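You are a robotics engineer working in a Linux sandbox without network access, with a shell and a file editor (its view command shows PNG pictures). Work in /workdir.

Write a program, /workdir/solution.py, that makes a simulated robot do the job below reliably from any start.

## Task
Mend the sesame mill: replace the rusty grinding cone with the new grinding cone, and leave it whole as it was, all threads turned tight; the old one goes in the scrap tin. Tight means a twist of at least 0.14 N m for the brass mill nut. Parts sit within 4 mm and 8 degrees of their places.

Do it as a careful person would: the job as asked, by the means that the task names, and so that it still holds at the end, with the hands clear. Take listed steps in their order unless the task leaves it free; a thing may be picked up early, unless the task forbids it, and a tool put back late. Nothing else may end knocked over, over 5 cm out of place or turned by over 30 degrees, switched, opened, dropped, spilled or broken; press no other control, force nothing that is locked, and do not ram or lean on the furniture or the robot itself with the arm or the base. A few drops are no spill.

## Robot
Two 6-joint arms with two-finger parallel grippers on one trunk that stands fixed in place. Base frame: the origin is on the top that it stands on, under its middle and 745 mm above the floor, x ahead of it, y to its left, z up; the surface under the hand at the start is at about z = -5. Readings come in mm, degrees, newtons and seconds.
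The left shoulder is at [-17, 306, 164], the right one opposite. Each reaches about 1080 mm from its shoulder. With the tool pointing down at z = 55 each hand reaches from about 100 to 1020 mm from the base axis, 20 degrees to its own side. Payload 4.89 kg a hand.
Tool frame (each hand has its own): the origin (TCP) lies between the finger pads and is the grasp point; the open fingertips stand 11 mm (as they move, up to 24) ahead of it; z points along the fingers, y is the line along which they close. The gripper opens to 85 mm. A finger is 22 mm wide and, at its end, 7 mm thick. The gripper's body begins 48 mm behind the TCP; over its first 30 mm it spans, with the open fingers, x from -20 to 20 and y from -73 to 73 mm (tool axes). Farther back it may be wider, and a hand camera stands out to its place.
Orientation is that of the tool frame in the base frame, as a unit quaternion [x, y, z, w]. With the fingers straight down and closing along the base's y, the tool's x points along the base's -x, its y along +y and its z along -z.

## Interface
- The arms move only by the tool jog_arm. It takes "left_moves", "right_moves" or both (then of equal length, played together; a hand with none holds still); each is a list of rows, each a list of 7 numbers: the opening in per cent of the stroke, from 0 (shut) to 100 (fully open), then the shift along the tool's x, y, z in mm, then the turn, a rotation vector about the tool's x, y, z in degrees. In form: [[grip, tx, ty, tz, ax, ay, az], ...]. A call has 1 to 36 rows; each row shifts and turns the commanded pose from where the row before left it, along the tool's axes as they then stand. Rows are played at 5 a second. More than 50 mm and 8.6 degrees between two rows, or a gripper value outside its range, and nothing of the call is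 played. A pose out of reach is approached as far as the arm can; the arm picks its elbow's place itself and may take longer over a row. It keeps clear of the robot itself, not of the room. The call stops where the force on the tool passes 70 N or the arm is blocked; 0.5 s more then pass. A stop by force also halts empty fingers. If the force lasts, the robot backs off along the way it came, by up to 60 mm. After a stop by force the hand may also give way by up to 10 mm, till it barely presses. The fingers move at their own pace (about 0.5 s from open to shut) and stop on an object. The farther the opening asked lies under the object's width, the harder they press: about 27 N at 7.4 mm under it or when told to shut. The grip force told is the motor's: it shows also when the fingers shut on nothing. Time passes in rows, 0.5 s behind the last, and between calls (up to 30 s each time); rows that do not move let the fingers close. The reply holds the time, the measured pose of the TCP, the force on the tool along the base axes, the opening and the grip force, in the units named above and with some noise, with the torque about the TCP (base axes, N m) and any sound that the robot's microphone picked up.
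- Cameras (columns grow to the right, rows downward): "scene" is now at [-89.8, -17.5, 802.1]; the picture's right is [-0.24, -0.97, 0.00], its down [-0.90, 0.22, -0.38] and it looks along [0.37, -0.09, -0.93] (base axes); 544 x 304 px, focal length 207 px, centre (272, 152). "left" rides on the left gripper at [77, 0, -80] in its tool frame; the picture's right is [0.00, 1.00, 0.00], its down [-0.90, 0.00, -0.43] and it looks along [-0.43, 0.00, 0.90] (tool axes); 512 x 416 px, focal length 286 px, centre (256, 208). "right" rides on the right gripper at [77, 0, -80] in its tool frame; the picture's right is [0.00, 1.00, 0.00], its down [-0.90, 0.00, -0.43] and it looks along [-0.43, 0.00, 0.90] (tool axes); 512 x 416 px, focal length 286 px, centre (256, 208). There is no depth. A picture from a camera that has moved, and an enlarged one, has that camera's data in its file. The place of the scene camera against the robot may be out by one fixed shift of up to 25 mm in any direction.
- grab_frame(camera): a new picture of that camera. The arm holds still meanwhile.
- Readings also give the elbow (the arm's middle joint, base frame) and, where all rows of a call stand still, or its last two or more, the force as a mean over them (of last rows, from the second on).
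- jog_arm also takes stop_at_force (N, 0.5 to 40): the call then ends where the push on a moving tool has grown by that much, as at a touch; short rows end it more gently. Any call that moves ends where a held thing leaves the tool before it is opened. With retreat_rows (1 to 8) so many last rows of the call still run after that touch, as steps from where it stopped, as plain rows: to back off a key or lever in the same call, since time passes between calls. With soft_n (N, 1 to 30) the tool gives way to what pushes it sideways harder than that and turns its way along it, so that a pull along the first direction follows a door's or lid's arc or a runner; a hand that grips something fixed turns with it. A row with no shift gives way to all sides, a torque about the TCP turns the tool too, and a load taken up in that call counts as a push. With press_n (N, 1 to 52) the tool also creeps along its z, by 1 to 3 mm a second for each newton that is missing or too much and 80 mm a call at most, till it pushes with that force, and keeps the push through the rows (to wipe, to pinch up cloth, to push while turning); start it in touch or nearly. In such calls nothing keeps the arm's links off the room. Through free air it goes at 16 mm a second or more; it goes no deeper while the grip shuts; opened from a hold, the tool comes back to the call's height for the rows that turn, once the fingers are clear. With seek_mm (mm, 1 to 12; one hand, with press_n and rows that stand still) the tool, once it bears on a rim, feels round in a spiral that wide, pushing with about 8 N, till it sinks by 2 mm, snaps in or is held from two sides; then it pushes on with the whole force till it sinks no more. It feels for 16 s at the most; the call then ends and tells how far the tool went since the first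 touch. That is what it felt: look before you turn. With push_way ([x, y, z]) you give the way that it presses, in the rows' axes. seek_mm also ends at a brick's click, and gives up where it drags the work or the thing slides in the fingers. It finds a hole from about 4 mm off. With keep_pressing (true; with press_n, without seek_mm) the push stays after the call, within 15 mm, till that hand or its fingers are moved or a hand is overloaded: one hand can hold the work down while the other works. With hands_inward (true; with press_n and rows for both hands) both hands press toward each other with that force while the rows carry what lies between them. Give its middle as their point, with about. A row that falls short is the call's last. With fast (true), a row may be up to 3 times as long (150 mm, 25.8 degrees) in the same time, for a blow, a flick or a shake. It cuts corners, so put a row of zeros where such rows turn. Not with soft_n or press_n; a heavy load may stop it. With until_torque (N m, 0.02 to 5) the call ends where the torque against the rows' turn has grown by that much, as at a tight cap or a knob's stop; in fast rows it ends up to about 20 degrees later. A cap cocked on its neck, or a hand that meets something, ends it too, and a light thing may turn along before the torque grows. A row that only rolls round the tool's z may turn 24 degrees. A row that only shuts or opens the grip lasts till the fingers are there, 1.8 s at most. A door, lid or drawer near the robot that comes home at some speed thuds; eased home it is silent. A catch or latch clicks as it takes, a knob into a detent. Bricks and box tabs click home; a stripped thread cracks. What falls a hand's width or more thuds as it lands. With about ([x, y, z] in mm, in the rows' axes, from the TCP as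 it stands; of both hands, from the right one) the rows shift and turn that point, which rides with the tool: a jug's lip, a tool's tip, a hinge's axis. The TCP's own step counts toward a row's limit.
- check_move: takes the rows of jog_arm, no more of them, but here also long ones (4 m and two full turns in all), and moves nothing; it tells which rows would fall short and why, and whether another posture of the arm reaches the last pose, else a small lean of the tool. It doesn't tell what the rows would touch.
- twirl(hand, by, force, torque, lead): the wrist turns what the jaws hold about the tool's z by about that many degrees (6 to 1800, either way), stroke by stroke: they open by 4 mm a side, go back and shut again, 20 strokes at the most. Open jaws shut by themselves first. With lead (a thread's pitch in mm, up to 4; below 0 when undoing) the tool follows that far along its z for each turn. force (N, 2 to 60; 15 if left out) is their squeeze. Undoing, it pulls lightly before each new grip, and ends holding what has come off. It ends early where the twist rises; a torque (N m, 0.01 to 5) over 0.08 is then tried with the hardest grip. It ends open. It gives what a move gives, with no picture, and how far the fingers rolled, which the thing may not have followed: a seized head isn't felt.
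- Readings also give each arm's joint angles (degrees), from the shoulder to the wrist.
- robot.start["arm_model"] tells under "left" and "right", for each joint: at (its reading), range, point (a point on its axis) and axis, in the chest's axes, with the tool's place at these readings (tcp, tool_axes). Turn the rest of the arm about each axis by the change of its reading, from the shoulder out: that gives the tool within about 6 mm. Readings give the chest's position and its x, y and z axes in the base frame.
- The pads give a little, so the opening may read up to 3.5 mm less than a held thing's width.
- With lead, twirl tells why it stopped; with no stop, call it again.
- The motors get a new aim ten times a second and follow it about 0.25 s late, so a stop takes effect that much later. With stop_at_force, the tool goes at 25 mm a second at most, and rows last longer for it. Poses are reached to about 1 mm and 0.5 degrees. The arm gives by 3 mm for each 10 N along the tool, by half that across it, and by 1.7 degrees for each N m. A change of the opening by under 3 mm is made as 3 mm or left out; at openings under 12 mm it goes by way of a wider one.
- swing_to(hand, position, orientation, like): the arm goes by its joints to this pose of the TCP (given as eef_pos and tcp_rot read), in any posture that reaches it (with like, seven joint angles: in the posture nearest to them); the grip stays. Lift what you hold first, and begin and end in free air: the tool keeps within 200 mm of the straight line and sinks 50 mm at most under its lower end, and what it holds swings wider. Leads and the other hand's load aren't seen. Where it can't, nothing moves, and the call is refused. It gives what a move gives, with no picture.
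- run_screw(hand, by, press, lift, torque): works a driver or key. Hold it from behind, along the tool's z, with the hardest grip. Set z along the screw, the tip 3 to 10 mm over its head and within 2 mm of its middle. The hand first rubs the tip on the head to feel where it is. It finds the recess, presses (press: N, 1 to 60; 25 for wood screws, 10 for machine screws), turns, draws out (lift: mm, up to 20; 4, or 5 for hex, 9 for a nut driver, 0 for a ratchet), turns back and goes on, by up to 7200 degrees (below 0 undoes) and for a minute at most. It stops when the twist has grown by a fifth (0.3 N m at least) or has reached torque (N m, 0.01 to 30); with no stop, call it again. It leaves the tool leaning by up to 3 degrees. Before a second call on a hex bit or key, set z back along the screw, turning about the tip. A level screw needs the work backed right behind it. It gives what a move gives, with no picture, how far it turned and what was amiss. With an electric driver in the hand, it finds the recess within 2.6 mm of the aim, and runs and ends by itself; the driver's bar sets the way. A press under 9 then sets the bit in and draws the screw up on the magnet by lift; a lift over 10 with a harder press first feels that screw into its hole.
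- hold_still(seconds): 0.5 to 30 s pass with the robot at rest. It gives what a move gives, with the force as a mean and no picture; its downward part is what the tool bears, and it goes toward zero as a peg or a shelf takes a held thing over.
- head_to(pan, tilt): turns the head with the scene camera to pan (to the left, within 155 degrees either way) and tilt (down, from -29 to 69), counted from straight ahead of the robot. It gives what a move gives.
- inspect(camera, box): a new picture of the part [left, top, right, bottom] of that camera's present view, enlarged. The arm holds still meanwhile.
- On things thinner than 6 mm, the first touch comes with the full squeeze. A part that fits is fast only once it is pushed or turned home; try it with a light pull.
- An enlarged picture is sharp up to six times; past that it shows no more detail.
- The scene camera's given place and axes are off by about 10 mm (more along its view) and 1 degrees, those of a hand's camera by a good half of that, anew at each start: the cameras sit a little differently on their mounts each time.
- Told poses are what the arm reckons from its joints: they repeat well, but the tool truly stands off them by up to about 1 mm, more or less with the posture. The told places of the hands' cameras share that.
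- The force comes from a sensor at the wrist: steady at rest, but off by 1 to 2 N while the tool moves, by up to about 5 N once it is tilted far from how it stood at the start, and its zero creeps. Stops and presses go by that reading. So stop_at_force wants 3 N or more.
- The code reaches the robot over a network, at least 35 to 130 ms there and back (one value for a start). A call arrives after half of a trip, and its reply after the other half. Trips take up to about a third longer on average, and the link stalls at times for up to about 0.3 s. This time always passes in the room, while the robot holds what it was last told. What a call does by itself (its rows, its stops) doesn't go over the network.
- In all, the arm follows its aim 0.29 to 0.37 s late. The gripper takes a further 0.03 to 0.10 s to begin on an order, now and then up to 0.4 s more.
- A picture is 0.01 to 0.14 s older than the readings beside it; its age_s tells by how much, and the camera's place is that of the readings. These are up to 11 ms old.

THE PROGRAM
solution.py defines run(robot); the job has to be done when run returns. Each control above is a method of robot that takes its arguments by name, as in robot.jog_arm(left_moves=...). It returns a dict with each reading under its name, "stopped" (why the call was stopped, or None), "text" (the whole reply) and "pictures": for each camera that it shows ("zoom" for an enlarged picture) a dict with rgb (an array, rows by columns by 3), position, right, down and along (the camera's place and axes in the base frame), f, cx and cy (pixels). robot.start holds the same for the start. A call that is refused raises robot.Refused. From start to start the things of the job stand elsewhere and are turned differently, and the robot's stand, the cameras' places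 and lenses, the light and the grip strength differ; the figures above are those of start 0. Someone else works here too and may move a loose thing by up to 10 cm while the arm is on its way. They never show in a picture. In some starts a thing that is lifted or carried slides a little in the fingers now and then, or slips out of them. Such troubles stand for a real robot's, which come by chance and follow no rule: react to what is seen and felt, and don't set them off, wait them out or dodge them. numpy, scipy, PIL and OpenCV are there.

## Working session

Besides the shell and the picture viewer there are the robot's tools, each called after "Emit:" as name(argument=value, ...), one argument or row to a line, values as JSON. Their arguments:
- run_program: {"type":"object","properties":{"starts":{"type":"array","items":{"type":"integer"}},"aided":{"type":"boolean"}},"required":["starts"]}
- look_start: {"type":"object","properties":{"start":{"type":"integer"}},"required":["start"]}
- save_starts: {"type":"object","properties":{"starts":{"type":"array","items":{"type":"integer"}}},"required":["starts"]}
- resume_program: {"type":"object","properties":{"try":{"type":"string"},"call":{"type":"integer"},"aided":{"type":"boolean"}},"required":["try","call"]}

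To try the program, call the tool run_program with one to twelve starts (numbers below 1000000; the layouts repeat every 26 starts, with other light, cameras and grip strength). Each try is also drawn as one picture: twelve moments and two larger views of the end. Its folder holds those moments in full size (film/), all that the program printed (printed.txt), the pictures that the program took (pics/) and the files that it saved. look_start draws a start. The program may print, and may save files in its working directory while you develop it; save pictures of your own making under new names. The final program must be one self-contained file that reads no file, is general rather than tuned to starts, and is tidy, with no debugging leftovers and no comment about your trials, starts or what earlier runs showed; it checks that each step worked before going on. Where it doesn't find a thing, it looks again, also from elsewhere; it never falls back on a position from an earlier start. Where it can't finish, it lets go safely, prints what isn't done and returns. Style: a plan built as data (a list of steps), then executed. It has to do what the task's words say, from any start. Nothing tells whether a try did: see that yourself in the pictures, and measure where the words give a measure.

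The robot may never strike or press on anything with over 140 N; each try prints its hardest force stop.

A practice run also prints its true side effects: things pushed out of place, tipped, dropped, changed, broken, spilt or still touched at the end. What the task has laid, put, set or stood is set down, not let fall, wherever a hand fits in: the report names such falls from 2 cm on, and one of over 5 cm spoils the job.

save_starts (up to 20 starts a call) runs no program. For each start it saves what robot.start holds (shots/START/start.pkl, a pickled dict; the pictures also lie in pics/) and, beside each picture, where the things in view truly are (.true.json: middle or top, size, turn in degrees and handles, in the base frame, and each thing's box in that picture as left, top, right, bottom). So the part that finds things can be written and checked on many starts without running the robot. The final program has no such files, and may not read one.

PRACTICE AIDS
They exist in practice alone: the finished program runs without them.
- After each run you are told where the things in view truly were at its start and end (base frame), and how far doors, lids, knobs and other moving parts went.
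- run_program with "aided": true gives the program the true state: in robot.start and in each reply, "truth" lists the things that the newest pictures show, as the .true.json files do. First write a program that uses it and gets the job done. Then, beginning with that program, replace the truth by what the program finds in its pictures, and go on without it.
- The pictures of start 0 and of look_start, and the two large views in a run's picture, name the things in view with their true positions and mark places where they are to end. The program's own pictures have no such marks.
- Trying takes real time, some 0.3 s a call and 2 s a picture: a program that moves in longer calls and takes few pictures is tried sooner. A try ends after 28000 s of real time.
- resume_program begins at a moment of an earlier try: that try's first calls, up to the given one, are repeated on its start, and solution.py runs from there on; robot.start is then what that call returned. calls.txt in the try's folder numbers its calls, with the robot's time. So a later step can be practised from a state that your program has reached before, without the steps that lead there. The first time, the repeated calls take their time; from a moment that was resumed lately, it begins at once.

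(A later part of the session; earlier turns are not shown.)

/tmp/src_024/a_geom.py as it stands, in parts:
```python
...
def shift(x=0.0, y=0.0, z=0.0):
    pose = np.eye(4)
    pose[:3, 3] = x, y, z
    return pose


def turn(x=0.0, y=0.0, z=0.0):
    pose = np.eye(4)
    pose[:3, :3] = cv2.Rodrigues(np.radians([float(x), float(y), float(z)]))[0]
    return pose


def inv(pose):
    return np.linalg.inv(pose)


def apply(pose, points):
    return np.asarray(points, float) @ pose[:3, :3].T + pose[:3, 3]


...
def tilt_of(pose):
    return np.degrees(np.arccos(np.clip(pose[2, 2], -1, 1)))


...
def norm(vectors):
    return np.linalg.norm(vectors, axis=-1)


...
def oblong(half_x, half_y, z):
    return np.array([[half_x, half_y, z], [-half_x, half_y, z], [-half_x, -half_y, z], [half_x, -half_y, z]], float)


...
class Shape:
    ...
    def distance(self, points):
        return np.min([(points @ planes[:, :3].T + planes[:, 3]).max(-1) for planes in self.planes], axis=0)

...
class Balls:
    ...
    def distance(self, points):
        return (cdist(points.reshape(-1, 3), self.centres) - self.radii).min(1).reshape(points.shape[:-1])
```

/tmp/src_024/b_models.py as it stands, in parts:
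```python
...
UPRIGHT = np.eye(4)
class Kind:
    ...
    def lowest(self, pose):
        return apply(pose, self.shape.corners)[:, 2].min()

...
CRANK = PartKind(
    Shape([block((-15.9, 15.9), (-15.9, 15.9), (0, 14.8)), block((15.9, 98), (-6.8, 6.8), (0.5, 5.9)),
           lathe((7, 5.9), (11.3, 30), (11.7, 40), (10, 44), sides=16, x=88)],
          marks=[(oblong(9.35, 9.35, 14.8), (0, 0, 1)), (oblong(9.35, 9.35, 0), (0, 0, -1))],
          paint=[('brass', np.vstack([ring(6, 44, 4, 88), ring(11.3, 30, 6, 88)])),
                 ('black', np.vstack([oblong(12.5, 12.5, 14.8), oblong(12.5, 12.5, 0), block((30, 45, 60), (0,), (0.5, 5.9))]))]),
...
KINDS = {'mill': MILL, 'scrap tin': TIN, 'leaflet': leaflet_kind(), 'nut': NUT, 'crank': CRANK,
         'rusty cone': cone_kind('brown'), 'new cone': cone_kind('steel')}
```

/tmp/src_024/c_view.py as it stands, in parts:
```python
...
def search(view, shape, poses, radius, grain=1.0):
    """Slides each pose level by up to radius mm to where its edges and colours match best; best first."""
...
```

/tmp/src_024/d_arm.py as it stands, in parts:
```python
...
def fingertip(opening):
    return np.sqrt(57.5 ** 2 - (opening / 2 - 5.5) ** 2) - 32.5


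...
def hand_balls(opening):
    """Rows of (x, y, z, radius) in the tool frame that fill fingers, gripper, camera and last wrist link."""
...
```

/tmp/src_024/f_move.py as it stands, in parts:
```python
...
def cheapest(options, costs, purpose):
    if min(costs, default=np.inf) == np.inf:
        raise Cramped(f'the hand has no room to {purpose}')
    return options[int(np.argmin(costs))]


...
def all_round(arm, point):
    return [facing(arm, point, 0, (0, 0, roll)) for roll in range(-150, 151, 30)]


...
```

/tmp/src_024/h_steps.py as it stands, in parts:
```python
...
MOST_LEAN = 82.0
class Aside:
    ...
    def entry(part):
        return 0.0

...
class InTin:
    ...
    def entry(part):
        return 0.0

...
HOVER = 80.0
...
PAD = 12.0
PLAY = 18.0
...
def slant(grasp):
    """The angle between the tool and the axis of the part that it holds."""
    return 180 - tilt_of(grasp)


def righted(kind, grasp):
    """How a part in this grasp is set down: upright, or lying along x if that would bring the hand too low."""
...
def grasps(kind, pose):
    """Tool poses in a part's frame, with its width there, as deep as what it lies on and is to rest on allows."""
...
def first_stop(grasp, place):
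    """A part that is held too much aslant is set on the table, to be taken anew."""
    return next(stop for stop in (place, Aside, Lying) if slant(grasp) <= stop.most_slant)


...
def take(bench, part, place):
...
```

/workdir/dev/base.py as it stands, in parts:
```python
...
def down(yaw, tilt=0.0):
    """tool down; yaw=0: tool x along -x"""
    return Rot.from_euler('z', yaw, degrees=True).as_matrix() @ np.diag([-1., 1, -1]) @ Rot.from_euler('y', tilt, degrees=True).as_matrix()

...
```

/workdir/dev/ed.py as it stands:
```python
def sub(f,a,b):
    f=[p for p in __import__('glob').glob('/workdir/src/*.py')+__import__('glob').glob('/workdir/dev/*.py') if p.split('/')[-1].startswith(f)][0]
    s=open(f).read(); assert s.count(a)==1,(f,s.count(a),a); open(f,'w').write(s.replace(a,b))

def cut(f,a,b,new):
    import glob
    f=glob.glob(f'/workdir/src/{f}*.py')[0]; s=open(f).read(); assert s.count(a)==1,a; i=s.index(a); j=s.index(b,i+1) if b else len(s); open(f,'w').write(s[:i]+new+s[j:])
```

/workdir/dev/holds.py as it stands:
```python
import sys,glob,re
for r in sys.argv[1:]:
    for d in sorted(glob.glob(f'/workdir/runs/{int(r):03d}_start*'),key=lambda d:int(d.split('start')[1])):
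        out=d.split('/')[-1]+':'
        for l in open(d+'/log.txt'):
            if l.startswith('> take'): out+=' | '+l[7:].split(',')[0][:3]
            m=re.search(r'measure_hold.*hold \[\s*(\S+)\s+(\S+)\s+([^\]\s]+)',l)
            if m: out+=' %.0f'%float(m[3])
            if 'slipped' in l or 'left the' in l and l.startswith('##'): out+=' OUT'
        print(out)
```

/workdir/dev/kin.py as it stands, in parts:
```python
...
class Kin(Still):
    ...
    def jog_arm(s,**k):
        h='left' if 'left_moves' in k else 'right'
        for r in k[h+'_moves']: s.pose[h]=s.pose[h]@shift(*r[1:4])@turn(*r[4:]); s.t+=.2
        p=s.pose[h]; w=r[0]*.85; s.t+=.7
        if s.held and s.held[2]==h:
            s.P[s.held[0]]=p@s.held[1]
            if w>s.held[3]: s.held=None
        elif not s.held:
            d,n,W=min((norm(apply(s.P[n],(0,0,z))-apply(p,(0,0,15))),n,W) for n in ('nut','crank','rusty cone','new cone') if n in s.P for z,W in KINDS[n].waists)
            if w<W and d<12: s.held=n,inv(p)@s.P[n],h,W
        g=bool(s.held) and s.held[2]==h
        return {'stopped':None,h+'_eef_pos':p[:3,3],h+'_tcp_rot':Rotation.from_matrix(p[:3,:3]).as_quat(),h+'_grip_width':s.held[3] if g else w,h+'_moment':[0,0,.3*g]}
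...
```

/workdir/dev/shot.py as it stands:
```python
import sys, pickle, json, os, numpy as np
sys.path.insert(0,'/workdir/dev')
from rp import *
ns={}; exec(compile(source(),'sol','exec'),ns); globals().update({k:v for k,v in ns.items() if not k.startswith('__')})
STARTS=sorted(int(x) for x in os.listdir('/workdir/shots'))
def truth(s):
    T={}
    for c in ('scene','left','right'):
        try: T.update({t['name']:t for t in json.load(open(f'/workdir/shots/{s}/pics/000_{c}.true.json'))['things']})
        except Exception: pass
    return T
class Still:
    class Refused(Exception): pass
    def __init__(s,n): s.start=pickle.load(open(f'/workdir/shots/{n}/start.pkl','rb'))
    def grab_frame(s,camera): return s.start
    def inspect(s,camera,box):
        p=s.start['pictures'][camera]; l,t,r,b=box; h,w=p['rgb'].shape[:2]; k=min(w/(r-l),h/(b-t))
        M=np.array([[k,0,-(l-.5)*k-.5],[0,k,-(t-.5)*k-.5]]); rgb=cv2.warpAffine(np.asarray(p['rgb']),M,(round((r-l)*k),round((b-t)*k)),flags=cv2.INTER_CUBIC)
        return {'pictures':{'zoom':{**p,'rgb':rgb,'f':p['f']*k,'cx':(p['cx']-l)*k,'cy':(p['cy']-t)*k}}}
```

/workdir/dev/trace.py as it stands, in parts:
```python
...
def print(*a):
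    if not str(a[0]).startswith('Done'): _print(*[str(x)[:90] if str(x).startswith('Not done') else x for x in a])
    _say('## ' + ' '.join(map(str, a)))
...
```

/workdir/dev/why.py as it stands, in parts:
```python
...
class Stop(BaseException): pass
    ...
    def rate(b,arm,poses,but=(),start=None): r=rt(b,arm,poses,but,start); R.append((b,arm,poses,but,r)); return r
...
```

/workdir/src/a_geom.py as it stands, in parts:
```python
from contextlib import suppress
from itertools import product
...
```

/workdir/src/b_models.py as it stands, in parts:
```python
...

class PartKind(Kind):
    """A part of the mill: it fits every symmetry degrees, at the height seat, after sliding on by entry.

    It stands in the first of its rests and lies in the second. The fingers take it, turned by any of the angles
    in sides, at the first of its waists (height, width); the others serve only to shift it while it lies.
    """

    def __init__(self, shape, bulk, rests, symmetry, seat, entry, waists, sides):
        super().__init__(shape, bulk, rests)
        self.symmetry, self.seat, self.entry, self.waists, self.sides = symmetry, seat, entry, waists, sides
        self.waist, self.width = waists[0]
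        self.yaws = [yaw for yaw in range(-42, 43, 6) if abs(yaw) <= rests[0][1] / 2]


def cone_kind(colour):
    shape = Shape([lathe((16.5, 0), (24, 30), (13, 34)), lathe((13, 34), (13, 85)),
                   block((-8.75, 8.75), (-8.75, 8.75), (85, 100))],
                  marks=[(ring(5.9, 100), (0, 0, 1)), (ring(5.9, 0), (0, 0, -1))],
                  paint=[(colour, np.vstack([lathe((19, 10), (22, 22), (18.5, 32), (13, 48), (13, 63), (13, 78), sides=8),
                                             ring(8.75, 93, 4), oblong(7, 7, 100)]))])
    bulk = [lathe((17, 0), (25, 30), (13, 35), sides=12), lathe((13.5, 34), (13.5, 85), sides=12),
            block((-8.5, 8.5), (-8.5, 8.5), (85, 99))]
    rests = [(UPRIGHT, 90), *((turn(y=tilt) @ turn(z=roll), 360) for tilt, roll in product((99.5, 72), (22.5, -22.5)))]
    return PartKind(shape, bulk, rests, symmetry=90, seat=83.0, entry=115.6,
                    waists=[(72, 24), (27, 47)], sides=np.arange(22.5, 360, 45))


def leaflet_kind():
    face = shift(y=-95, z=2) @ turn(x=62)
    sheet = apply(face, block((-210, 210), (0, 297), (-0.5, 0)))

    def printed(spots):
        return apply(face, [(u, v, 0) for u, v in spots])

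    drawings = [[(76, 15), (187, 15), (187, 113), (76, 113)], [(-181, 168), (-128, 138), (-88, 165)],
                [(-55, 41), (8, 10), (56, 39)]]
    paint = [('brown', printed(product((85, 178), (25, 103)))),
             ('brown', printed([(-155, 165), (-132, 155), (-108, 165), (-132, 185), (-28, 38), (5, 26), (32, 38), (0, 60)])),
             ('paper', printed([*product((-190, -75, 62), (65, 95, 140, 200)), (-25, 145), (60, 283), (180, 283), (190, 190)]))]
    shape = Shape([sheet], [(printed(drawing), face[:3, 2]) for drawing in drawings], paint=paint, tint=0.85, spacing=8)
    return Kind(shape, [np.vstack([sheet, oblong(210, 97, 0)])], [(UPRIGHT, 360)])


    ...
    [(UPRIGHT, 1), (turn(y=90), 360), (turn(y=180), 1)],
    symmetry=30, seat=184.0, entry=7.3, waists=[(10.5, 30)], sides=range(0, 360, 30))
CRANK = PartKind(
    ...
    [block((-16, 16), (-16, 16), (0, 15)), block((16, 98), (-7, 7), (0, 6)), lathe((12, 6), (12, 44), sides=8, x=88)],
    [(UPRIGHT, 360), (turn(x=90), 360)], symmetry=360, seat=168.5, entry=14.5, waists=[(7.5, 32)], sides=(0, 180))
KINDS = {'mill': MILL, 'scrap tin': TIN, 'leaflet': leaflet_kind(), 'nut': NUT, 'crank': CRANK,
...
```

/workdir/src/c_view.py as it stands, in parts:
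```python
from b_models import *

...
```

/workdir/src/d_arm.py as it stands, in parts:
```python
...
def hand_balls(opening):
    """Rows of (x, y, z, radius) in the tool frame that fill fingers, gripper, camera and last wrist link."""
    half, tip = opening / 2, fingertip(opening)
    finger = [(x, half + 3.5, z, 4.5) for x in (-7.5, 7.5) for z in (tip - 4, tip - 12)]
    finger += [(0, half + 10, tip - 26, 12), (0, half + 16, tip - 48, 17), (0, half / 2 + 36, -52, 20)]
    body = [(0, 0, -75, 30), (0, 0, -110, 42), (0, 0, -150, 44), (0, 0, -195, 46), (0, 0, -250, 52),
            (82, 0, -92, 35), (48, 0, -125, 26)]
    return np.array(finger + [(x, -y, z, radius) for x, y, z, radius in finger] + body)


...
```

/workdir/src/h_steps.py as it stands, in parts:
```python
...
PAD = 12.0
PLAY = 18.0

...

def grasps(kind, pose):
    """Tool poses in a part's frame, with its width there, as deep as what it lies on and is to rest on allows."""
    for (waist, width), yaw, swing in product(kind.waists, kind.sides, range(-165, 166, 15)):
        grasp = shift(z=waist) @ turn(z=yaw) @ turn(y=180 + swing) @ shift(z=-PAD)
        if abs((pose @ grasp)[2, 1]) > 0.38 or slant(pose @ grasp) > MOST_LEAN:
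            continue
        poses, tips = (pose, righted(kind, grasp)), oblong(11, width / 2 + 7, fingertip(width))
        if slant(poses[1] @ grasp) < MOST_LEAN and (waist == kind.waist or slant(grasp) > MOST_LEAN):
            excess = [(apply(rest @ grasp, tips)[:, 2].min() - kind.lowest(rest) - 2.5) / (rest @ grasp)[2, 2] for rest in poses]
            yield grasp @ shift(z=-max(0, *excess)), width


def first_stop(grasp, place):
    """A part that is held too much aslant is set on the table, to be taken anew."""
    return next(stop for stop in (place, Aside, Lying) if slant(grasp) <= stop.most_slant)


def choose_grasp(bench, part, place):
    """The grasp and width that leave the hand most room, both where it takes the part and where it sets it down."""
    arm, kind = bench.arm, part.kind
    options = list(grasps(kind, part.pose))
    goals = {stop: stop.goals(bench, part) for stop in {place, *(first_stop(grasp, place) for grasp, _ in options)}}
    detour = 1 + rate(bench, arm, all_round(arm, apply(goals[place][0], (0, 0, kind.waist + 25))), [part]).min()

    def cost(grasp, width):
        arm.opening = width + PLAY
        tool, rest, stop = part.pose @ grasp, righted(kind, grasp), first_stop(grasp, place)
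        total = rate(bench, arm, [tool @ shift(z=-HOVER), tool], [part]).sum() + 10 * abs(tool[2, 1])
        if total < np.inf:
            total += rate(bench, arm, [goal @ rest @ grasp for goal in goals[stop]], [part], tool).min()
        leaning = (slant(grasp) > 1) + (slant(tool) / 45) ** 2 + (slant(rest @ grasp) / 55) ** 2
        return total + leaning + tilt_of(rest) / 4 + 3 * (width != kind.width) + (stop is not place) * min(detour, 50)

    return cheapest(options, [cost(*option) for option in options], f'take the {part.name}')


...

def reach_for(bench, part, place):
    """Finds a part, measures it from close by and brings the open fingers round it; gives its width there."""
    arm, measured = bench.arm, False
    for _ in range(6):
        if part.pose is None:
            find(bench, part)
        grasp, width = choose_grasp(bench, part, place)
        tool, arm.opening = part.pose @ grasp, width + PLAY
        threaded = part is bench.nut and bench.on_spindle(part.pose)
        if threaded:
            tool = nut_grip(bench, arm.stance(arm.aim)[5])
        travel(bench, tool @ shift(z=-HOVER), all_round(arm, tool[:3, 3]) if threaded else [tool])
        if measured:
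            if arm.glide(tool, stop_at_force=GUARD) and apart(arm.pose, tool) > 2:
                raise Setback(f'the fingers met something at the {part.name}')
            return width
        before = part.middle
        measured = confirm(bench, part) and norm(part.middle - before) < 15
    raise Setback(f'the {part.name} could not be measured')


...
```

View /tmp/m.png

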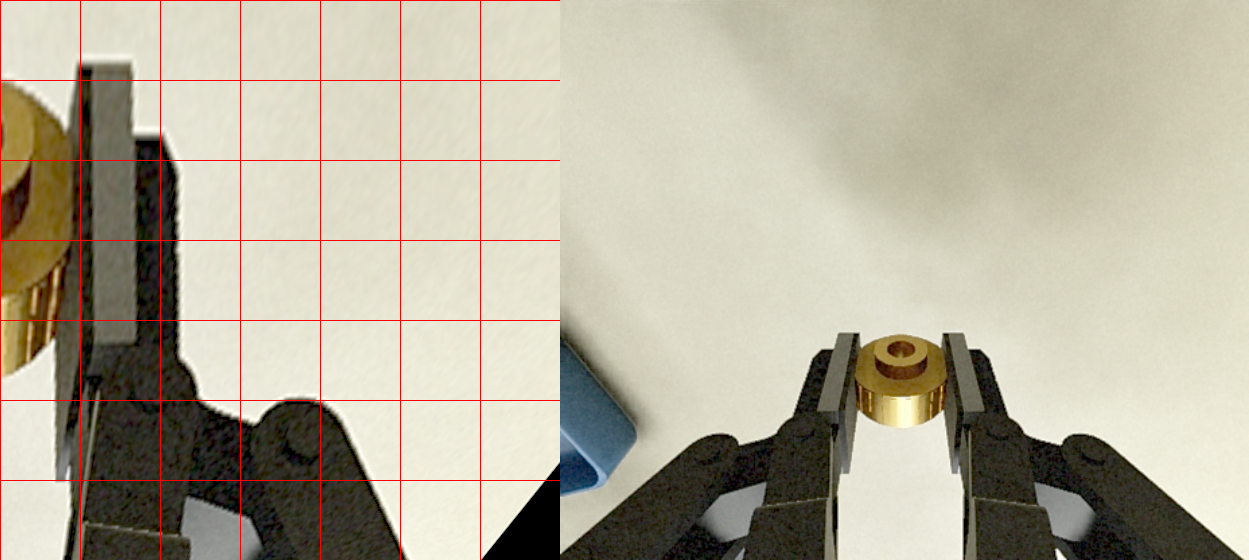

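```bash
cd /workdir && cat > /tmp/e11.py <<'E'
import sys; sys.path.insert(0,'/workdir/dev')
from ed import *
sub('d_arm',"""    finger += [(0, half + 10, tip - 26, 12), (0, half + 16, tip - 48, 17), (0, half / 2 + 36, -52, 20)]
""","""    finger += [(x, half + 6, tip - 22, 7.5) for x in (-4, 4)]
    finger += [(0, half + 17, tip - 53, 17), (0, half / 2 + 36, -52, 20)]
""")
sub('b_models',"[np.vstack([sheet, oblong(210, 97, 0)])]","[np.vstack([sheet, oblong(210, 97, 0)]) * (1.05, 1, 1)]")
cut('h_steps','def grasps(','def first_stop','''def grasps(kind, pose):
    """Tool poses in a part's frame, with its width there, as deep as what it lies on and is to rest on allows."""
    for (waist, width), yaw, swing in product(kind.waists, kind.sides, range(-165, 166, 15)):
        grasp = shift(z=waist) @ turn(z=yaw) @ turn(y=180 + swing) @ shift(z=-PAD)
        if abs((pose @ grasp)[2, 1]) > 0.38 or (waist != kind.waist and slant(grasp) < MOST_LEAN):
            continue
        tools = [shift(z=-kind.lowest(rest)) @ rest @ grasp for rest in (pose, righted(kind, grasp))]
        if max(map(slant, tools)) < MOST_LEAN:
            tips, hand = oblong(11, width / 2 + 7, fingertip(width)), hand_balls(width)
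            back = shift(z=-max(0, *((apply(tool, tips)[:, 2].min() - 2.5) / tool[2, 2] for tool in tools)))
            if back[2, 3] > -11 and all((apply(tool @ back, hand[:, :3])[:, 2] > hand[:, 3] - 2).all() for tool in tools[1:]):
                yield grasp @ back, width


''')
cut('h_steps','def choose_grasp','def reach_for','''def rate_visits(bench, part, tools, start=None):
    """For each pose of the tool at a part, the cost of being there and of backing straight off."""
    return sum(rate(bench, bench.arm, [tool @ shift(z=-back) for tool in tools], [part], start) for back in (0, HOVER))


def choose_grasp(bench, part, place):
    """The grasp and width that leave the hand most room, both where it takes the part and where it sets it down."""
    arm, kind = bench.arm, part.kind
    options = list(grasps(kind, part.pose))
    goals = {stop: stop.goals(bench, part) for stop in {place, *(first_stop(grasp, place) for grasp, _ in options)}}
    detour = 1 + rate_visits(bench, part, all_round(arm, apply(goals[place][0], (0, 0, kind.waist + 25)))).min()

    def cost(grasp, width):
        arm.opening = width + PLAY
        tool, rest, stop = part.pose @ grasp, righted(kind, grasp), first_stop(grasp, place)
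        total = rate_visits(bench, part, [tool])[0] + 10 * abs(tool[2, 1])
        if total < np.inf:
            total += rate_visits(bench, part, [goal @ rest @ grasp for goal in goals[stop]], tool).min()
        leaning = (slant(grasp) > 1) + (slant(tool) / 45) ** 2 + (slant(rest @ grasp) / 55) ** 2
        return total + leaning + tilt_of(rest) / 4 + 3 * (width != kind.width) + (stop is not place) * min(detour, 50)

    return cheapest(options, [cost(*option) for option in options], f'take the {part.name}')


def choose_goal(bench, part, place, rest):
    """The goal with most room for the hand, and for standing the part up later if it comes to lie."""
    goals = place.goals(bench, part)
    costs = rate_visits(bench, part, [goal @ rest @ inv(bench.hold) for goal in goals])
    if place is Lying:
        later = [grasp for grasp, _ in grasps(part.kind, rest) if slant(grasp) < 65]
        costs += [min(50, *rate_visits(bench, part, [goal @ rest @ grasp for grasp in later])) for goal in goals]
    return cheapest(goals, costs, f'set the {part.name} down')


''')
sub('h_steps','PLAY = 18.0','PLAY = 14.0')
E
python /tmp/e11.py; cat > /tmp/t5.py <<'E'
import sys,pickle; sys.path.insert(0,'/workdir/dev')
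from shot import *
for n in ('nut','crank','new cone'):
    k=KINDS[n]
    for a,_ in k.rests:
        print(n,round(tilt_of(a)),sorted({(int(round(slant(g))),int(round(slant(a@g))),int(round(tilt_of(righted(k,g)))),w,int(-apply(inv(g),(0,0,0))[0]>0)) for g,w in grasps(k,a)}))
E
python /tmp/t5.py
```

```text
nut 0 [(0, 0, 0, 30, 0), (15, 15, 0, 30, 0), (15, 15, 0, 30, 1), (30, 30, 0, 30, 0), (30, 30, 0, 30, 1)]
nut 90 [(15, 75, 0, 30, 0), (15, 75, 0, 30, 1), (30, 60, 0, 30, 0), (30, 60, 0, 30, 1), (90, 0, 90, 30, 0), (90, 0, 90, 30, 1), (105, 15, 90, 30, 0), (105, 15, 90, 30, 1), (120, 30, 90, 30, 0), (120, 30, 90, 30, 1), (135, 45, 90, 30, 0), (135, 45, 90, 30, 1), (150, 60, 90, 30, 1), (165, 75, 90, 30, 1)]
nut 180 []
crank 0 [(0, 0, 0, 32, 0), (15, 15, 0, 32, 0), (15, 15, 0, 32, 1)]
crank 90 []
new cone 0 [(0, 0, 0, 24, 0), (15, 15, 0, 24, 0), (15, 15, 0, 24, 1), (30, 30, 0, 24, 0), (30, 30, 0, 24, 1), (45, 45, 0, 24, 0), (45, 45, 0, 24, 1), (60, 60, 0, 24, 0), (60, 60, 0, 24, 1), (75, 75, 0, 24, 1)]
new cone 100 [(30, 69, 0, 24, 1), (30, 70, 0, 24, 0), (45, 54, 0, 24, 0), (45, 54, 0, 24, 1), (60, 40, 0, 24, 0), (60, 40, 0, 24, 1), (75, 24, 0, 24, 1), (90, 10, 100, 24, 0), (90, 10, 100, 24, 1), (90, 10, 100, 47, 0), (90, 10, 100, 47, 1), (105, 5, 100, 24, 0), (105, 5, 100, 24, 1), (105, 5, 100, 47, 0), (105, 5, 100, 47, 1), (120, 20, 100, 24, 0), (120, 20, 100, 24, 1), (120, 20, 100, 47, 0), (120, 20, 100, 47, 1), (135, 35, 100, 24, 0), (135, 35, 100, 24, 1), (135, 35, 100, 47, 0), (135, 35, 100, 47, 1), (150, 50, 100, 24, 1), (150, 50, 100, 47, 1), (165, 66, 100, 24, 1), (165, 66, 100, 47, 1)]
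new cone 100 [(30, 69, 0, 24, 1), (30, 70, 0, 24, 0), (45, 54, 0, 24, 0), (45, 54, 0, 24, 1), (60, 40, 0, 24, 0), (60, 40, 0, 24, 1), (75, 24, 0, 24, 1), (90, 10, 100, 24, 0), (90, 10, 100, 24, 1), (90, 10, 100, 47, 0), (90, 10, 100, 47, 1), (105, 5, 100, 24, 0), (105, 5, 100, 24, 1), (105, 5, 100, 47, 0), (105, 5, 100, 47, 1), (120, 20, 100, 24, 0), (120, 20, 100, 24, 1), (120, 20, 100, 47, 0), (120, 20, 100, 47, 1), (135, 35, 100, 24, 1), (135, 35, 100, 47, 1), (135, 36, 100, 24, 0), (135, 36, 100, 47, 0), (150, 50, 100, 24, 1), (150, 50, 100, 47, 1), (165, 66, 100, 24, 1), (165, 66, 100, 47, 1)]
new cone 72 [(0, 72, 0, 24, 0), (15, 57, 0, 24, 0), (15, 57, 0, 24, 1), (30, 42, 0, 24, 0), (30, 42, 0, 24, 1), (45, 27, 0, 24, 0), (45, 27, 0, 24, 1), (60, 12, 0, 24, 0), (60, 12, 0, 24, 1), (75, 3, 0, 24, 1), (90, 18, 100, 24, 0), (90, 18, 100, 24, 1), (90, 18, 100, 47, 0), (90, 18, 100, 47, 1), (105, 33, 100, 24, 0), (105, 33, 100, 24, 1), (105, 33, 100, 47, 0), (105, 33, 100, 47, 1), (120, 48, 100, 24, 0), (120, 48, 100, 24, 1), (120, 48, 100, 47, 0), (120, 48, 100, 47, 1), (135, 63, 100, 24, 0), (135, 63, 100, 24, 1), (135, 63, 100, 47, 0), (135, 63, 100, 47, 1), (150, 78, 100, 24, 1), (150, 78, 100, 47, 1)]
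new cone 72 [(0, 72, 0, 24, 0), (15, 57, 0, 24, 0), (15, 57, 0, 24, 1), (30, 42, 0, 24, 0), (30, 42, 0, 24, 1), (45, 27, 0, 24, 0), (45, 27, 0, 24, 1), (60, 12, 0, 24, 0), (60, 12, 0, 24, 1), (75, 3, 0, 24, 1), (90, 18, 100, 24, 0), (90, 18, 100, 24, 1), (90, 18, 100, 47, 0), (90, 18, 100, 47, 1), (105, 33, 100, 24, 0), (105, 33, 100, 24, 1), (105, 33, 100, 47, 0), (105, 33, 100, 47, 1), (120, 48, 100, 24, 0), (120, 48, 100, 24, 1), (120, 48, 100, 47, 0), (120, 48, 100, 47, 1), (135, 63, 100, 24, 0), (135, 63, 100, 24, 1), (135, 63, 100, 47, 0), (135, 63, 100, 47, 1), (150, 78, 100, 24, 1), (150, 78, 100, 47, 1)]
```

```bash
cd /workdir && python - <<'E'
import glob,re
seen=set(); alls=set()
for f in sorted(glob.glob('runs/*/log.txt')):
    L=open(f).read().split('\n'); s=f.split('start')[1].split('/')[0]; take=None; nt=0
    if any('nut is tight' in l for l in L): alls.add(s)
    for i,l in enumerate(L):
        if l.startswith('> take'): take=l[7:-1]; nt+=1
        if l.startswith('  reach_for'): 
            m=re.search(r't(\d+\.\d)',L[i+1]); t0=float(m[1]) if m else 0
        if ('left the tool' in l and '#' in l[:8] and not l.startswith('##')) or 'has slipped' in l:
            part=take.split(',')[0]; key={'nut':'nut','crank':'crank','rusty cone':'rusty','new cone':'new grind'}[part]
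            after=[x.strip()[5:] for x in L[i:i+40] if 'TRUE' in x and key in x][:2]
            m=re.search(r't(\d+\.\d) jog_ (\w+) .*?(\[.*?\]) F.*row (\d+)',l)
            print(f[5:-8],nt,take,m and (round(float(m[1])-t0,1),m[2],m[3],m[4]),after[-1:] and after[-1].split('(')[1]); seen.add(s)
print(sorted(seen,key=int),len(alls|seen))
E
grep -A8 "reach_for(crank, on the table) =" runs/024_start95/log.txt | cut -c1-150;  grep -B3 "reach_for(crank, on the table) =" runs/024_start95/log.txt | cut -c1-150; python dev/holds.py 24 | head -40
```

```text
  reach_for(crank, on the table) = 32
     #120 t217.2 jog_ r2 g0  [161.5, 193.8, 186.6] F[-0.3, -0.2, 0.7] M[0.06, 0.05, 0.0] w32.0 f36.9 r-89.2  
          TRUE rusty grinding cone ([160.0, 195.0, 124.0], -24.0, 0)
     #121 t219.3 jog_ r7 g0  [161.2, 193.8, 266.0] F[0.2, -0.1, -1.4] M[0.03, 0.07, -0.02] w32.0 f37.0 r-89.2  
          TRUE mill crank ([199.0, 177.0, 258.0], -24.0, 4)
          TRUE rusty grinding cone ([160.0, 195.0, 123.0], -24.0, 0)
> put(crank, on the table)
     #122 inspect {'camera': 'right', 'box': [15, 0, 435, 341]} 
  match(., [(159.10 194.75 239.21 y-24.0 t3.8) ..9], 8, [5 ..6], (161.20 193.80 266.00 y-24.1 t176.2)) = [(158.64 194.88 238.33 y-23.8 t5.2), 0.67]
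> travel((165.75 192.29 266.13 y-24.0 t176.4), [(161.03 194.15 186.29 y-24.0 t176.4)])
     #118 t211.8 jog_ r2 g59  [165.9, 191.8, 265.8] F[-0.6, 0.2, -0.1] M[-0.03, -0.08, -0.01] w50.0 f0.1 r-89.6  
     #119 t215.8 jog_ r4 g59 {'stop_at_force': 10.0} [161.5, 193.8, 186.6] F[0.0, -0.2, 0.2] M[0.03, 0.01, 0.0] w50.0 f0.1 r-89.2  
  reach_for(crank, on the table) = 32
024_start26:
024_start31: | nut 33 OUT | nut 13 13 | nut 13 13 | nut 12 12 | nut 13 13 | nut 12 12 | nut 12 12 | nut 13 13 | nut 13 13 | nut 15 15 | nut 13 14 | nut OUT | nut 13 14 | nut 14 14 | nut 12 12 | nut 12 12
024_start43: | new 1 1 | new 51 51 | nut 30 30 | cra 28 27 | rus 85 85 | new 84 84 | cra 26 26 | nut 27 27
024_start69: | new | new | new | new | new
024_start95: | nut 29 29 | cra 28 28 | rus 83 87 | new 84 88 | cra 26 27 | nut 27 27
024_start147: | new | new | new | new | newTraceback (most recent call last):
  File "<stdin>", line 14, in <module>
NameError: name 't0' is not defined
```

```bash
cd /workdir && cat > dev/slips.py <<'E'
import glob,re
seen=set(); alls=set(); t0=0
for f in sorted(glob.glob('runs/*/log.txt')):
    L=open(f).read().split('\n'); s=f.split('start')[1].split('/')[0]; take='nut'; nt=0
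    if any('nut is tight' in l for l in L): alls.add(s)
    for i,l in enumerate(L):
        if l.startswith('> take'): take=l[7:-1]; nt+=1
        if l.startswith('  reach_for'): 
            m=re.search(r't(\d+\.\d)',L[i+1]); t0=float(m[1]) if m else 0
        if ('left the tool' in l and '#' in l[:8] and not l.startswith('##')) or 'has slipped' in l:
            part=take.split(',')[0]; key={'nut':'nut','crank':'crank','rusty cone':'rusty','new cone':'new grind'}.get(part,'?')
            after=[x.strip()[5:] for x in L[i:i+40] if 'TRUE' in x and key in x][:2]
            m=re.search(r't(\d+\.\d) jog_ (\w+) .*?(\[.*?\]) F.*row (\d+)',l)
            print(f[5:-8],nt,take,m and (round(float(m[1])-t0,1),m[2],m[3],m[4]),after[-1:] and after[-1].split('(')[1]); seen.add(s)
print(sorted(seen,key=int),len(alls|seen))
E
python dev/slips.py; python dev/holds.py 19 20 21 22 23
```

```text
016_start11 4 new cone, [(208.71 182.32 77.80 y-55.9 t0.0) ..4] (251.0, 'r36', '[276.3, -49.8, 304.8]', '5') [278.0, -48.0, 45.0], -108.0, 0)
017_start5 4 new cone, [(206.18 40.55 73.06 y-72.2 t0.0) ..4] (235.2, 'r30', '[350.4, -100.8, 379.0]', '7') [353.0, -101.0, 42.0], -176.0, 0)
018_start15 4 new cone, [(221.65 220.32 79.42 y-74.8 t0.0) ..4] (292.4, 'r12', '[192.9, -50.9, 270.4]', '5') [81.0, -67.0, 15.0], 100.0, 99)
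018_start3 3 rusty cone, [(230.95 267.45 0.73 y77.1 t0.0) ..48] (225.0, 'r22', '[221.2, 269.2, 408.3]', '16') [193.0, 170.0, 44.0], 166.0, 109)
022_start15 5 crank, on the mill (352.2, 'r13', '[465.3, 80.0, 189.7]', '4') [473.0, 67.0, 63.0], -105.0, 0)
023_start24 4 new cone, on the mill (4.0, 'l9', '[262.0, -53.7, 241.9]', '5') [430.0, -166.0, 16.0], 80.0, 99)
024_start31 1 nut, on the table (192.5, 'l17', '[274.6, -102.0, 269.4]', '7') [541.0, -263.0, 9.0], 41.0, 90)
024_start31 12 nut, on the table (1.6, 'l4', '[339.8, -258.9, 66.1]', '4') [265.0, -218.0, 9.0], -34.0, 90)
['3', '5', '11', '15', '24', '31'] 27
019_start0:
019_start3:
019_start5:
019_start11:
019_start15:
019_start16:
019_start17:
019_start20:
019_start22:
020_start0:
020_start3:
020_start16:
020_start17:
020_start52:
020_start121:
021_start0:
021_start3: | nut 29 29 29 29 29 29 29 29 29 29 | cra 29 28 28 28 28 28 28 27 28 29 29 29 28 30 29 29 | rus 82 83 82 82 82 82 82 88 88 92 92 92 92 92 92 92 92 92 | rus 81 87 87 87 87 87 | rus 81 82 | rus 82 83 | rus 82 82 | rus 82 82 | rus 82 82 | rus 81 82 | rus 82 82 | rus 82 82 | rus 82 82 | rus 82 82 82 82 82 82 82 82 82 82 82 82 82 82 82 82 82
021_start7: | nut 30 29 | cra 24 24 | rus 85 84 | new 84 84 | cra 27 26 | nut 26 26
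021_start15: | nut 30 30 | cra 27 27 | rus 83 82 | rus 82 82 82 82 82 82 82 82 82 82 82 82 82 82 82 82
021_start17: | new | new -6 -6 | new | new | new -7 -7 -7 | new
021_start121: | new 48 48 48 48 48 48 47 47
022_start0: | nut 30 31 31 30 31 30 31 31
022_start3: | nut 30 30 | cra 27 26 | rus 82 82 | new 82 82 | new 84 80 81 85 85 | cra 26 27 | nut 27 27
022_start7: | nut 29 29 | cra 24 24 | rus 84 84 | new 84 84 | cra 27 26 | nut 26 26
022_start15: | nut 29 29 | cra 26 27 | rus 82 82 | new 84 84 | cra 27 OUT | cra 28 28 | nut 26 25
022_start17: | new | new | new | new
022_start121: | new 48 48 | nut 30 30 | cra 28 27 | rus 85 85 | new 84 83 | cra 27 27 | nut 27 27
023_start0: | nut 30 30 | cra 25 27 | rus 85 84 | new 82 83 | new 85 84 | cra 27 27 | nut 26 26
023_start16: | nut 30 30 | cra 28 27 | rus 85 85 | new 84 84 | cra 27 27 | nut 27 27
023_start17: | new 13 13 | new 52 52 | nut 31 30 | cra 29 28 | rus 85 84 | new 85 84 | cra 27 28 | nut 27 26
023_start21: | nut 30 30 | cra 27 26 | rus 85 85 | new 84 84 | cra 26 27 | nut | nut 27 27
023_start23: | nut 28 36 | cra 30 30 | rus 82 89 | new 84 84 | cra 27 27 | nut 26 27
023_start24: | nut 29 29 | cra 26 26 | rus 83 83 | new 85 OUT | new -7 -7 | new 51 55 | new 85 85 | cra 27 27 | nut 27 27
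023_start25: | nut 34 34 | cra 27 27 | rus 85 84 | new 85 84 | cra 27 27 | nut 27 26
023_start43: | new -2 -2 | new -23 -23 | new 51 51 | nut 29 29 | cra 27 25 | rus 86 85 | new 84 84 | cra 26 28 28 27 | nut 26 27
```

```bash
cd /workdir && cat > /tmp/e12.py <<'E'
import sys; sys.path.insert(0,'/workdir/dev')
from ed import *
sub('a_geom','from contextlib','from collections import namedtuple\nfrom contextlib')
cut('b_models','class PartKind','def cone_kind','''Waist = namedtuple('Waist', 'x z width sides slants')


class PartKind(Kind):
    """A part of the mill: it fits every symmetry degrees, at the height seat, after sliding on by entry.

    It stands in the first of its rests and lies in the second. The fingers take it at one of its waists, best
    at the first, turned by any of the angles in sides and leaning from its axis by any of those in slants.
    """

    def __init__(self, shape, bulk, rests, waists, symmetry, seat, entry):
        super().__init__(shape, bulk, rests)
        self.waists, self.symmetry, self.seat, self.entry = waists, symmetry, seat, entry
        self.waist, self.width = waists[0].z, waists[0].width
        self.yaws = [yaw for yaw in range(-42, 43, 6) if abs(yaw) <= rests[0][1] / 2]


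''')
sub('b_models','''    return PartKind(shape, bulk, rests, symmetry=90, seat=83.0, entry=115.6,
                    waists=[(72, 24), (27, 47)], sides=np.arange(22.5, 360, 45))
''','''    flats = np.arange(22.5, 360, 45)
    waists = [Waist(0, 72, 24, flats, range(0, 166, 15)), Waist(0, 27, 47, flats, range(90, 151, 15))]
    return PartKind(shape, bulk, rests, waists, symmetry=90, seat=83.0, entry=115.6)
''')
sub('b_models','''    symmetry=30, seat=184.0, entry=7.3, waists=[(10.5, 30)], sides=range(0, 360, 30))''','''    [Waist(0, 10.5, 30, range(0, 360, 30), range(0, 151, 15))], symmetry=30, seat=184.0, entry=7.3)''')
sub('b_models','''    [(UPRIGHT, 360), (turn(x=90), 360)], symmetry=360, seat=168.5, entry=14.5, waists=[(7.5, 32)], sides=(0, 180))''','''    [(UPRIGHT, 360), (turn(y=3.3) @ turn(x=90), 360), (turn(y=3.3) @ turn(x=-90), 360), (turn(y=197.3), 360)],
    [Waist(0, 7.5, 32, (0, 180), (0, 15, 30)), Waist(88, 34, 23, (90, 270), range(15, 136, 15))],
    symmetry=360, seat=168.5, entry=14.5)''')
cut('h_steps','def grasps(','def first_stop','''def grasps(kind, pose):
    """Tool poses in a part's frame, with its width there, as deep as what it lies on and is to rest on allows."""
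    for waist in kind.waists:
        tips, hand = oblong(11, waist.width / 2 + 7, fingertip(waist.width)), hand_balls(waist.width + PLAY)
        for yaw, swing in product(waist.sides, {way * angle for angle in waist.slants for way in (1, -1)}):
            grasp = shift(waist.x, 0, waist.z) @ turn(z=yaw) @ turn(y=180 + swing) @ shift(z=-PAD)
            if abs((pose @ grasp)[2, 1]) > 0.38:
                continue
            rests = [shift(z=-kind.lowest(pose)) @ pose, righted(kind, grasp)]
            for rest in rests:
                grasp = shift(*rest[2, :3] * max(0, 2.5 - apply(rest @ grasp, tips)[:, 2].min())) @ grasp
            centres = apply(grasp, hand[:, :3])
            gaps = np.minimum(apply(rests[1], centres)[:, 2], kind.bulk.distance(centres)) - hand[:, 3]
            if gaps.min() > -2 and all(slant(rest @ grasp) < MOST_LEAN for rest in rests):
                yield grasp, waist.width


''')
sub('kin',"norm(apply(s.P[n],(0,0,z))-apply(p,(0,0,15))),n,W) for n in ('nut','crank','rusty cone','new cone') if n in s.P for z,W in KINDS[n].waists)","norm(apply(s.P[n],(x,0,z))-apply(p,(0,0,15))),n,W) for n in ('nut','crank','rusty cone','new cone') if n in s.P for x,z,W,_,_ in KINDS[n].waists)")
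E
python /tmp/e12.py; python /tmp/t5.py | cut -c1-700 | head -9; cat > /tmp/t6.py <<'E'
import sys,pickle; sys.path.insert(0,'/workdir/dev')
from shot import *
for a,_ in CRANK.rests:
    p=apply(a,CRANK.shape.corners); z=p[:,2]-p[:,2].min(); print(CRANK.shape.corners[z<.4].round(0).tolist())
E
python /tmp/t6.py
```

```text
nut 0 [(0, 0, 0, 30, 0), (15, 15, 0, 30, 0), (15, 15, 0, 30, 1), (30, 30, 0, 30, 0), (30, 30, 0, 30, 1), (45, 45, 0, 30, 0), (45, 45, 0, 30, 1), (60, 60, 0, 30, 1), (75, 75, 0, 30, 1)]
nut 90 [(15, 75, 0, 30, 0), (15, 75, 0, 30, 1), (30, 60, 0, 30, 0), (30, 60, 0, 30, 1), (45, 45, 0, 30, 0), (45, 45, 0, 30, 1), (60, 30, 0, 30, 1), (75, 15, 0, 30, 1), (90, 0, 90, 30, 0), (90, 0, 90, 30, 1), (105, 15, 90, 30, 0), (105, 15, 90, 30, 1), (120, 30, 90, 30, 0), (120, 30, 90, 30, 1), (135, 45, 90, 30, 0), (135, 45, 90, 30, 1), (150, 60, 90, 30, 1)]
nut 180 [(105, 75, 90, 30, 0), (105, 75, 90, 30, 1), (120, 60, 90, 30, 0), (120, 60, 90, 30, 1), (135, 45, 90, 30, 0), (135, 45, 90, 30, 1), (150, 30, 90, 30, 1)]
crank 0 [(0, 0, 0, 32, 0), (15, 15, 0, 23, 0), (15, 15, 0, 23, 1), (15, 15, 0, 32, 0), (15, 15, 0, 32, 1), (30, 30, 0, 23, 0), (30, 30, 0, 23, 1), (30, 30, 0, 32, 0), (30, 30, 0, 32, 1), (45, 45, 0, 23, 0), (45, 45, 0, 23, 1), (60, 60, 0, 23, 1), (75, 75, 0, 23, 1)]
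crank 90 [(15, 75, 0, 23, 0), (15, 75, 0, 23, 1), (30, 60, 0, 23, 0), (30, 60, 0, 23, 1), (45, 45, 0, 23, 0), (45, 45, 0, 23, 1), (60, 30, 0, 23, 1), (75, 15, 0, 23, 1), (90, 3, 90, 23, 0), (90, 3, 90, 23, 1), (105, 15, 90, 23, 0), (105, 15, 90, 23, 1), (120, 30, 90, 23, 0), (120, 30, 90, 23, 1), (135, 45, 90, 23, 0), (135, 45, 90, 23, 1)]
crank 90 [(15, 75, 0, 23, 0), (15, 75, 0, 23, 1), (30, 60, 0, 23, 0), (30, 60, 0, 23, 1), (45, 45, 0, 23, 0), (45, 45, 0, 23, 1), (60, 30, 0, 23, 1), (75, 15, 0, 23, 1), (90, 3, 90, 23, 0), (90, 3, 90, 23, 1), (105, 15, 90, 23, 0), (105, 15, 90, 23, 1), (120, 30, 90, 23, 0), (120, 30, 90, 23, 1), (135, 45, 90, 23, 0), (135, 45, 90, 23, 1)]
crank 163 [(105, 76, 90, 23, 0), (105, 76, 90, 23, 1), (120, 61, 90, 23, 0), (120, 61, 90, 23, 1), (135, 48, 90, 23, 0), (135, 48, 90, 23, 1)]
new cone 0 [(0, 0, 0, 24, 0), (15, 15, 0, 24, 0), (15, 15, 0, 24, 1), (30, 30, 0, 24, 0), (30, 30, 0, 24, 1), (45, 45, 0, 24, 0), (45, 45, 0, 24, 1), (60, 60, 0, 24, 0), (60, 60, 0, 24, 1), (75, 75, 0, 24, 1)]
new cone 100 [(30, 69, 0, 24, 1), (30, 70, 0, 24, 0), (45, 54, 0, 24, 0), (45, 54, 0, 24, 1), (60, 40, 0, 24, 0), (60, 40, 0, 24, 1), (75, 24, 0, 24, 1), (90, 10, 100, 24, 0), (90, 10, 100, 24, 1), (90, 10, 100, 47, 0), (90, 10, 100, 47, 1), (105, 5, 100, 24, 0), (105, 5, 100, 24, 1), (105, 5, 100, 47, 0), (105, 5, 100, 47, 1), (120, 20, 100, 24, 0), (120, 20, 100, 24, 1), (120, 20, 100, 47, 0), (120, 20, 100, 47, 1), (135, 35, 100, 24, 0), (135, 35, 100, 24, 1), (135, 35, 100, 47, 0), (135, 35, 100, 47, 1), (150, 50, 100, 24, 1), (150, 50, 100, 47, 1)]
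[[-16.0, -16.0, 0.0], [-16.0, 16.0, 0.0], [16.0, -16.0, 0.0], [16.0, 16.0, 0.0]]
[[16.0, -16.0, 0.0], [16.0, -16.0, 15.0], [88.0, -12.0, 40.0]]
[[16.0, 16.0, 0.0], [16.0, 16.0, 15.0], [88.0, 12.0, 40.0]]
[[-16.0, -16.0, 15.0], [-16.0, 16.0, 15.0], [79.0, 4.0, 44.0], [78.0, 0.0, 44.0], [79.0, -4.0, 44.0]]
```

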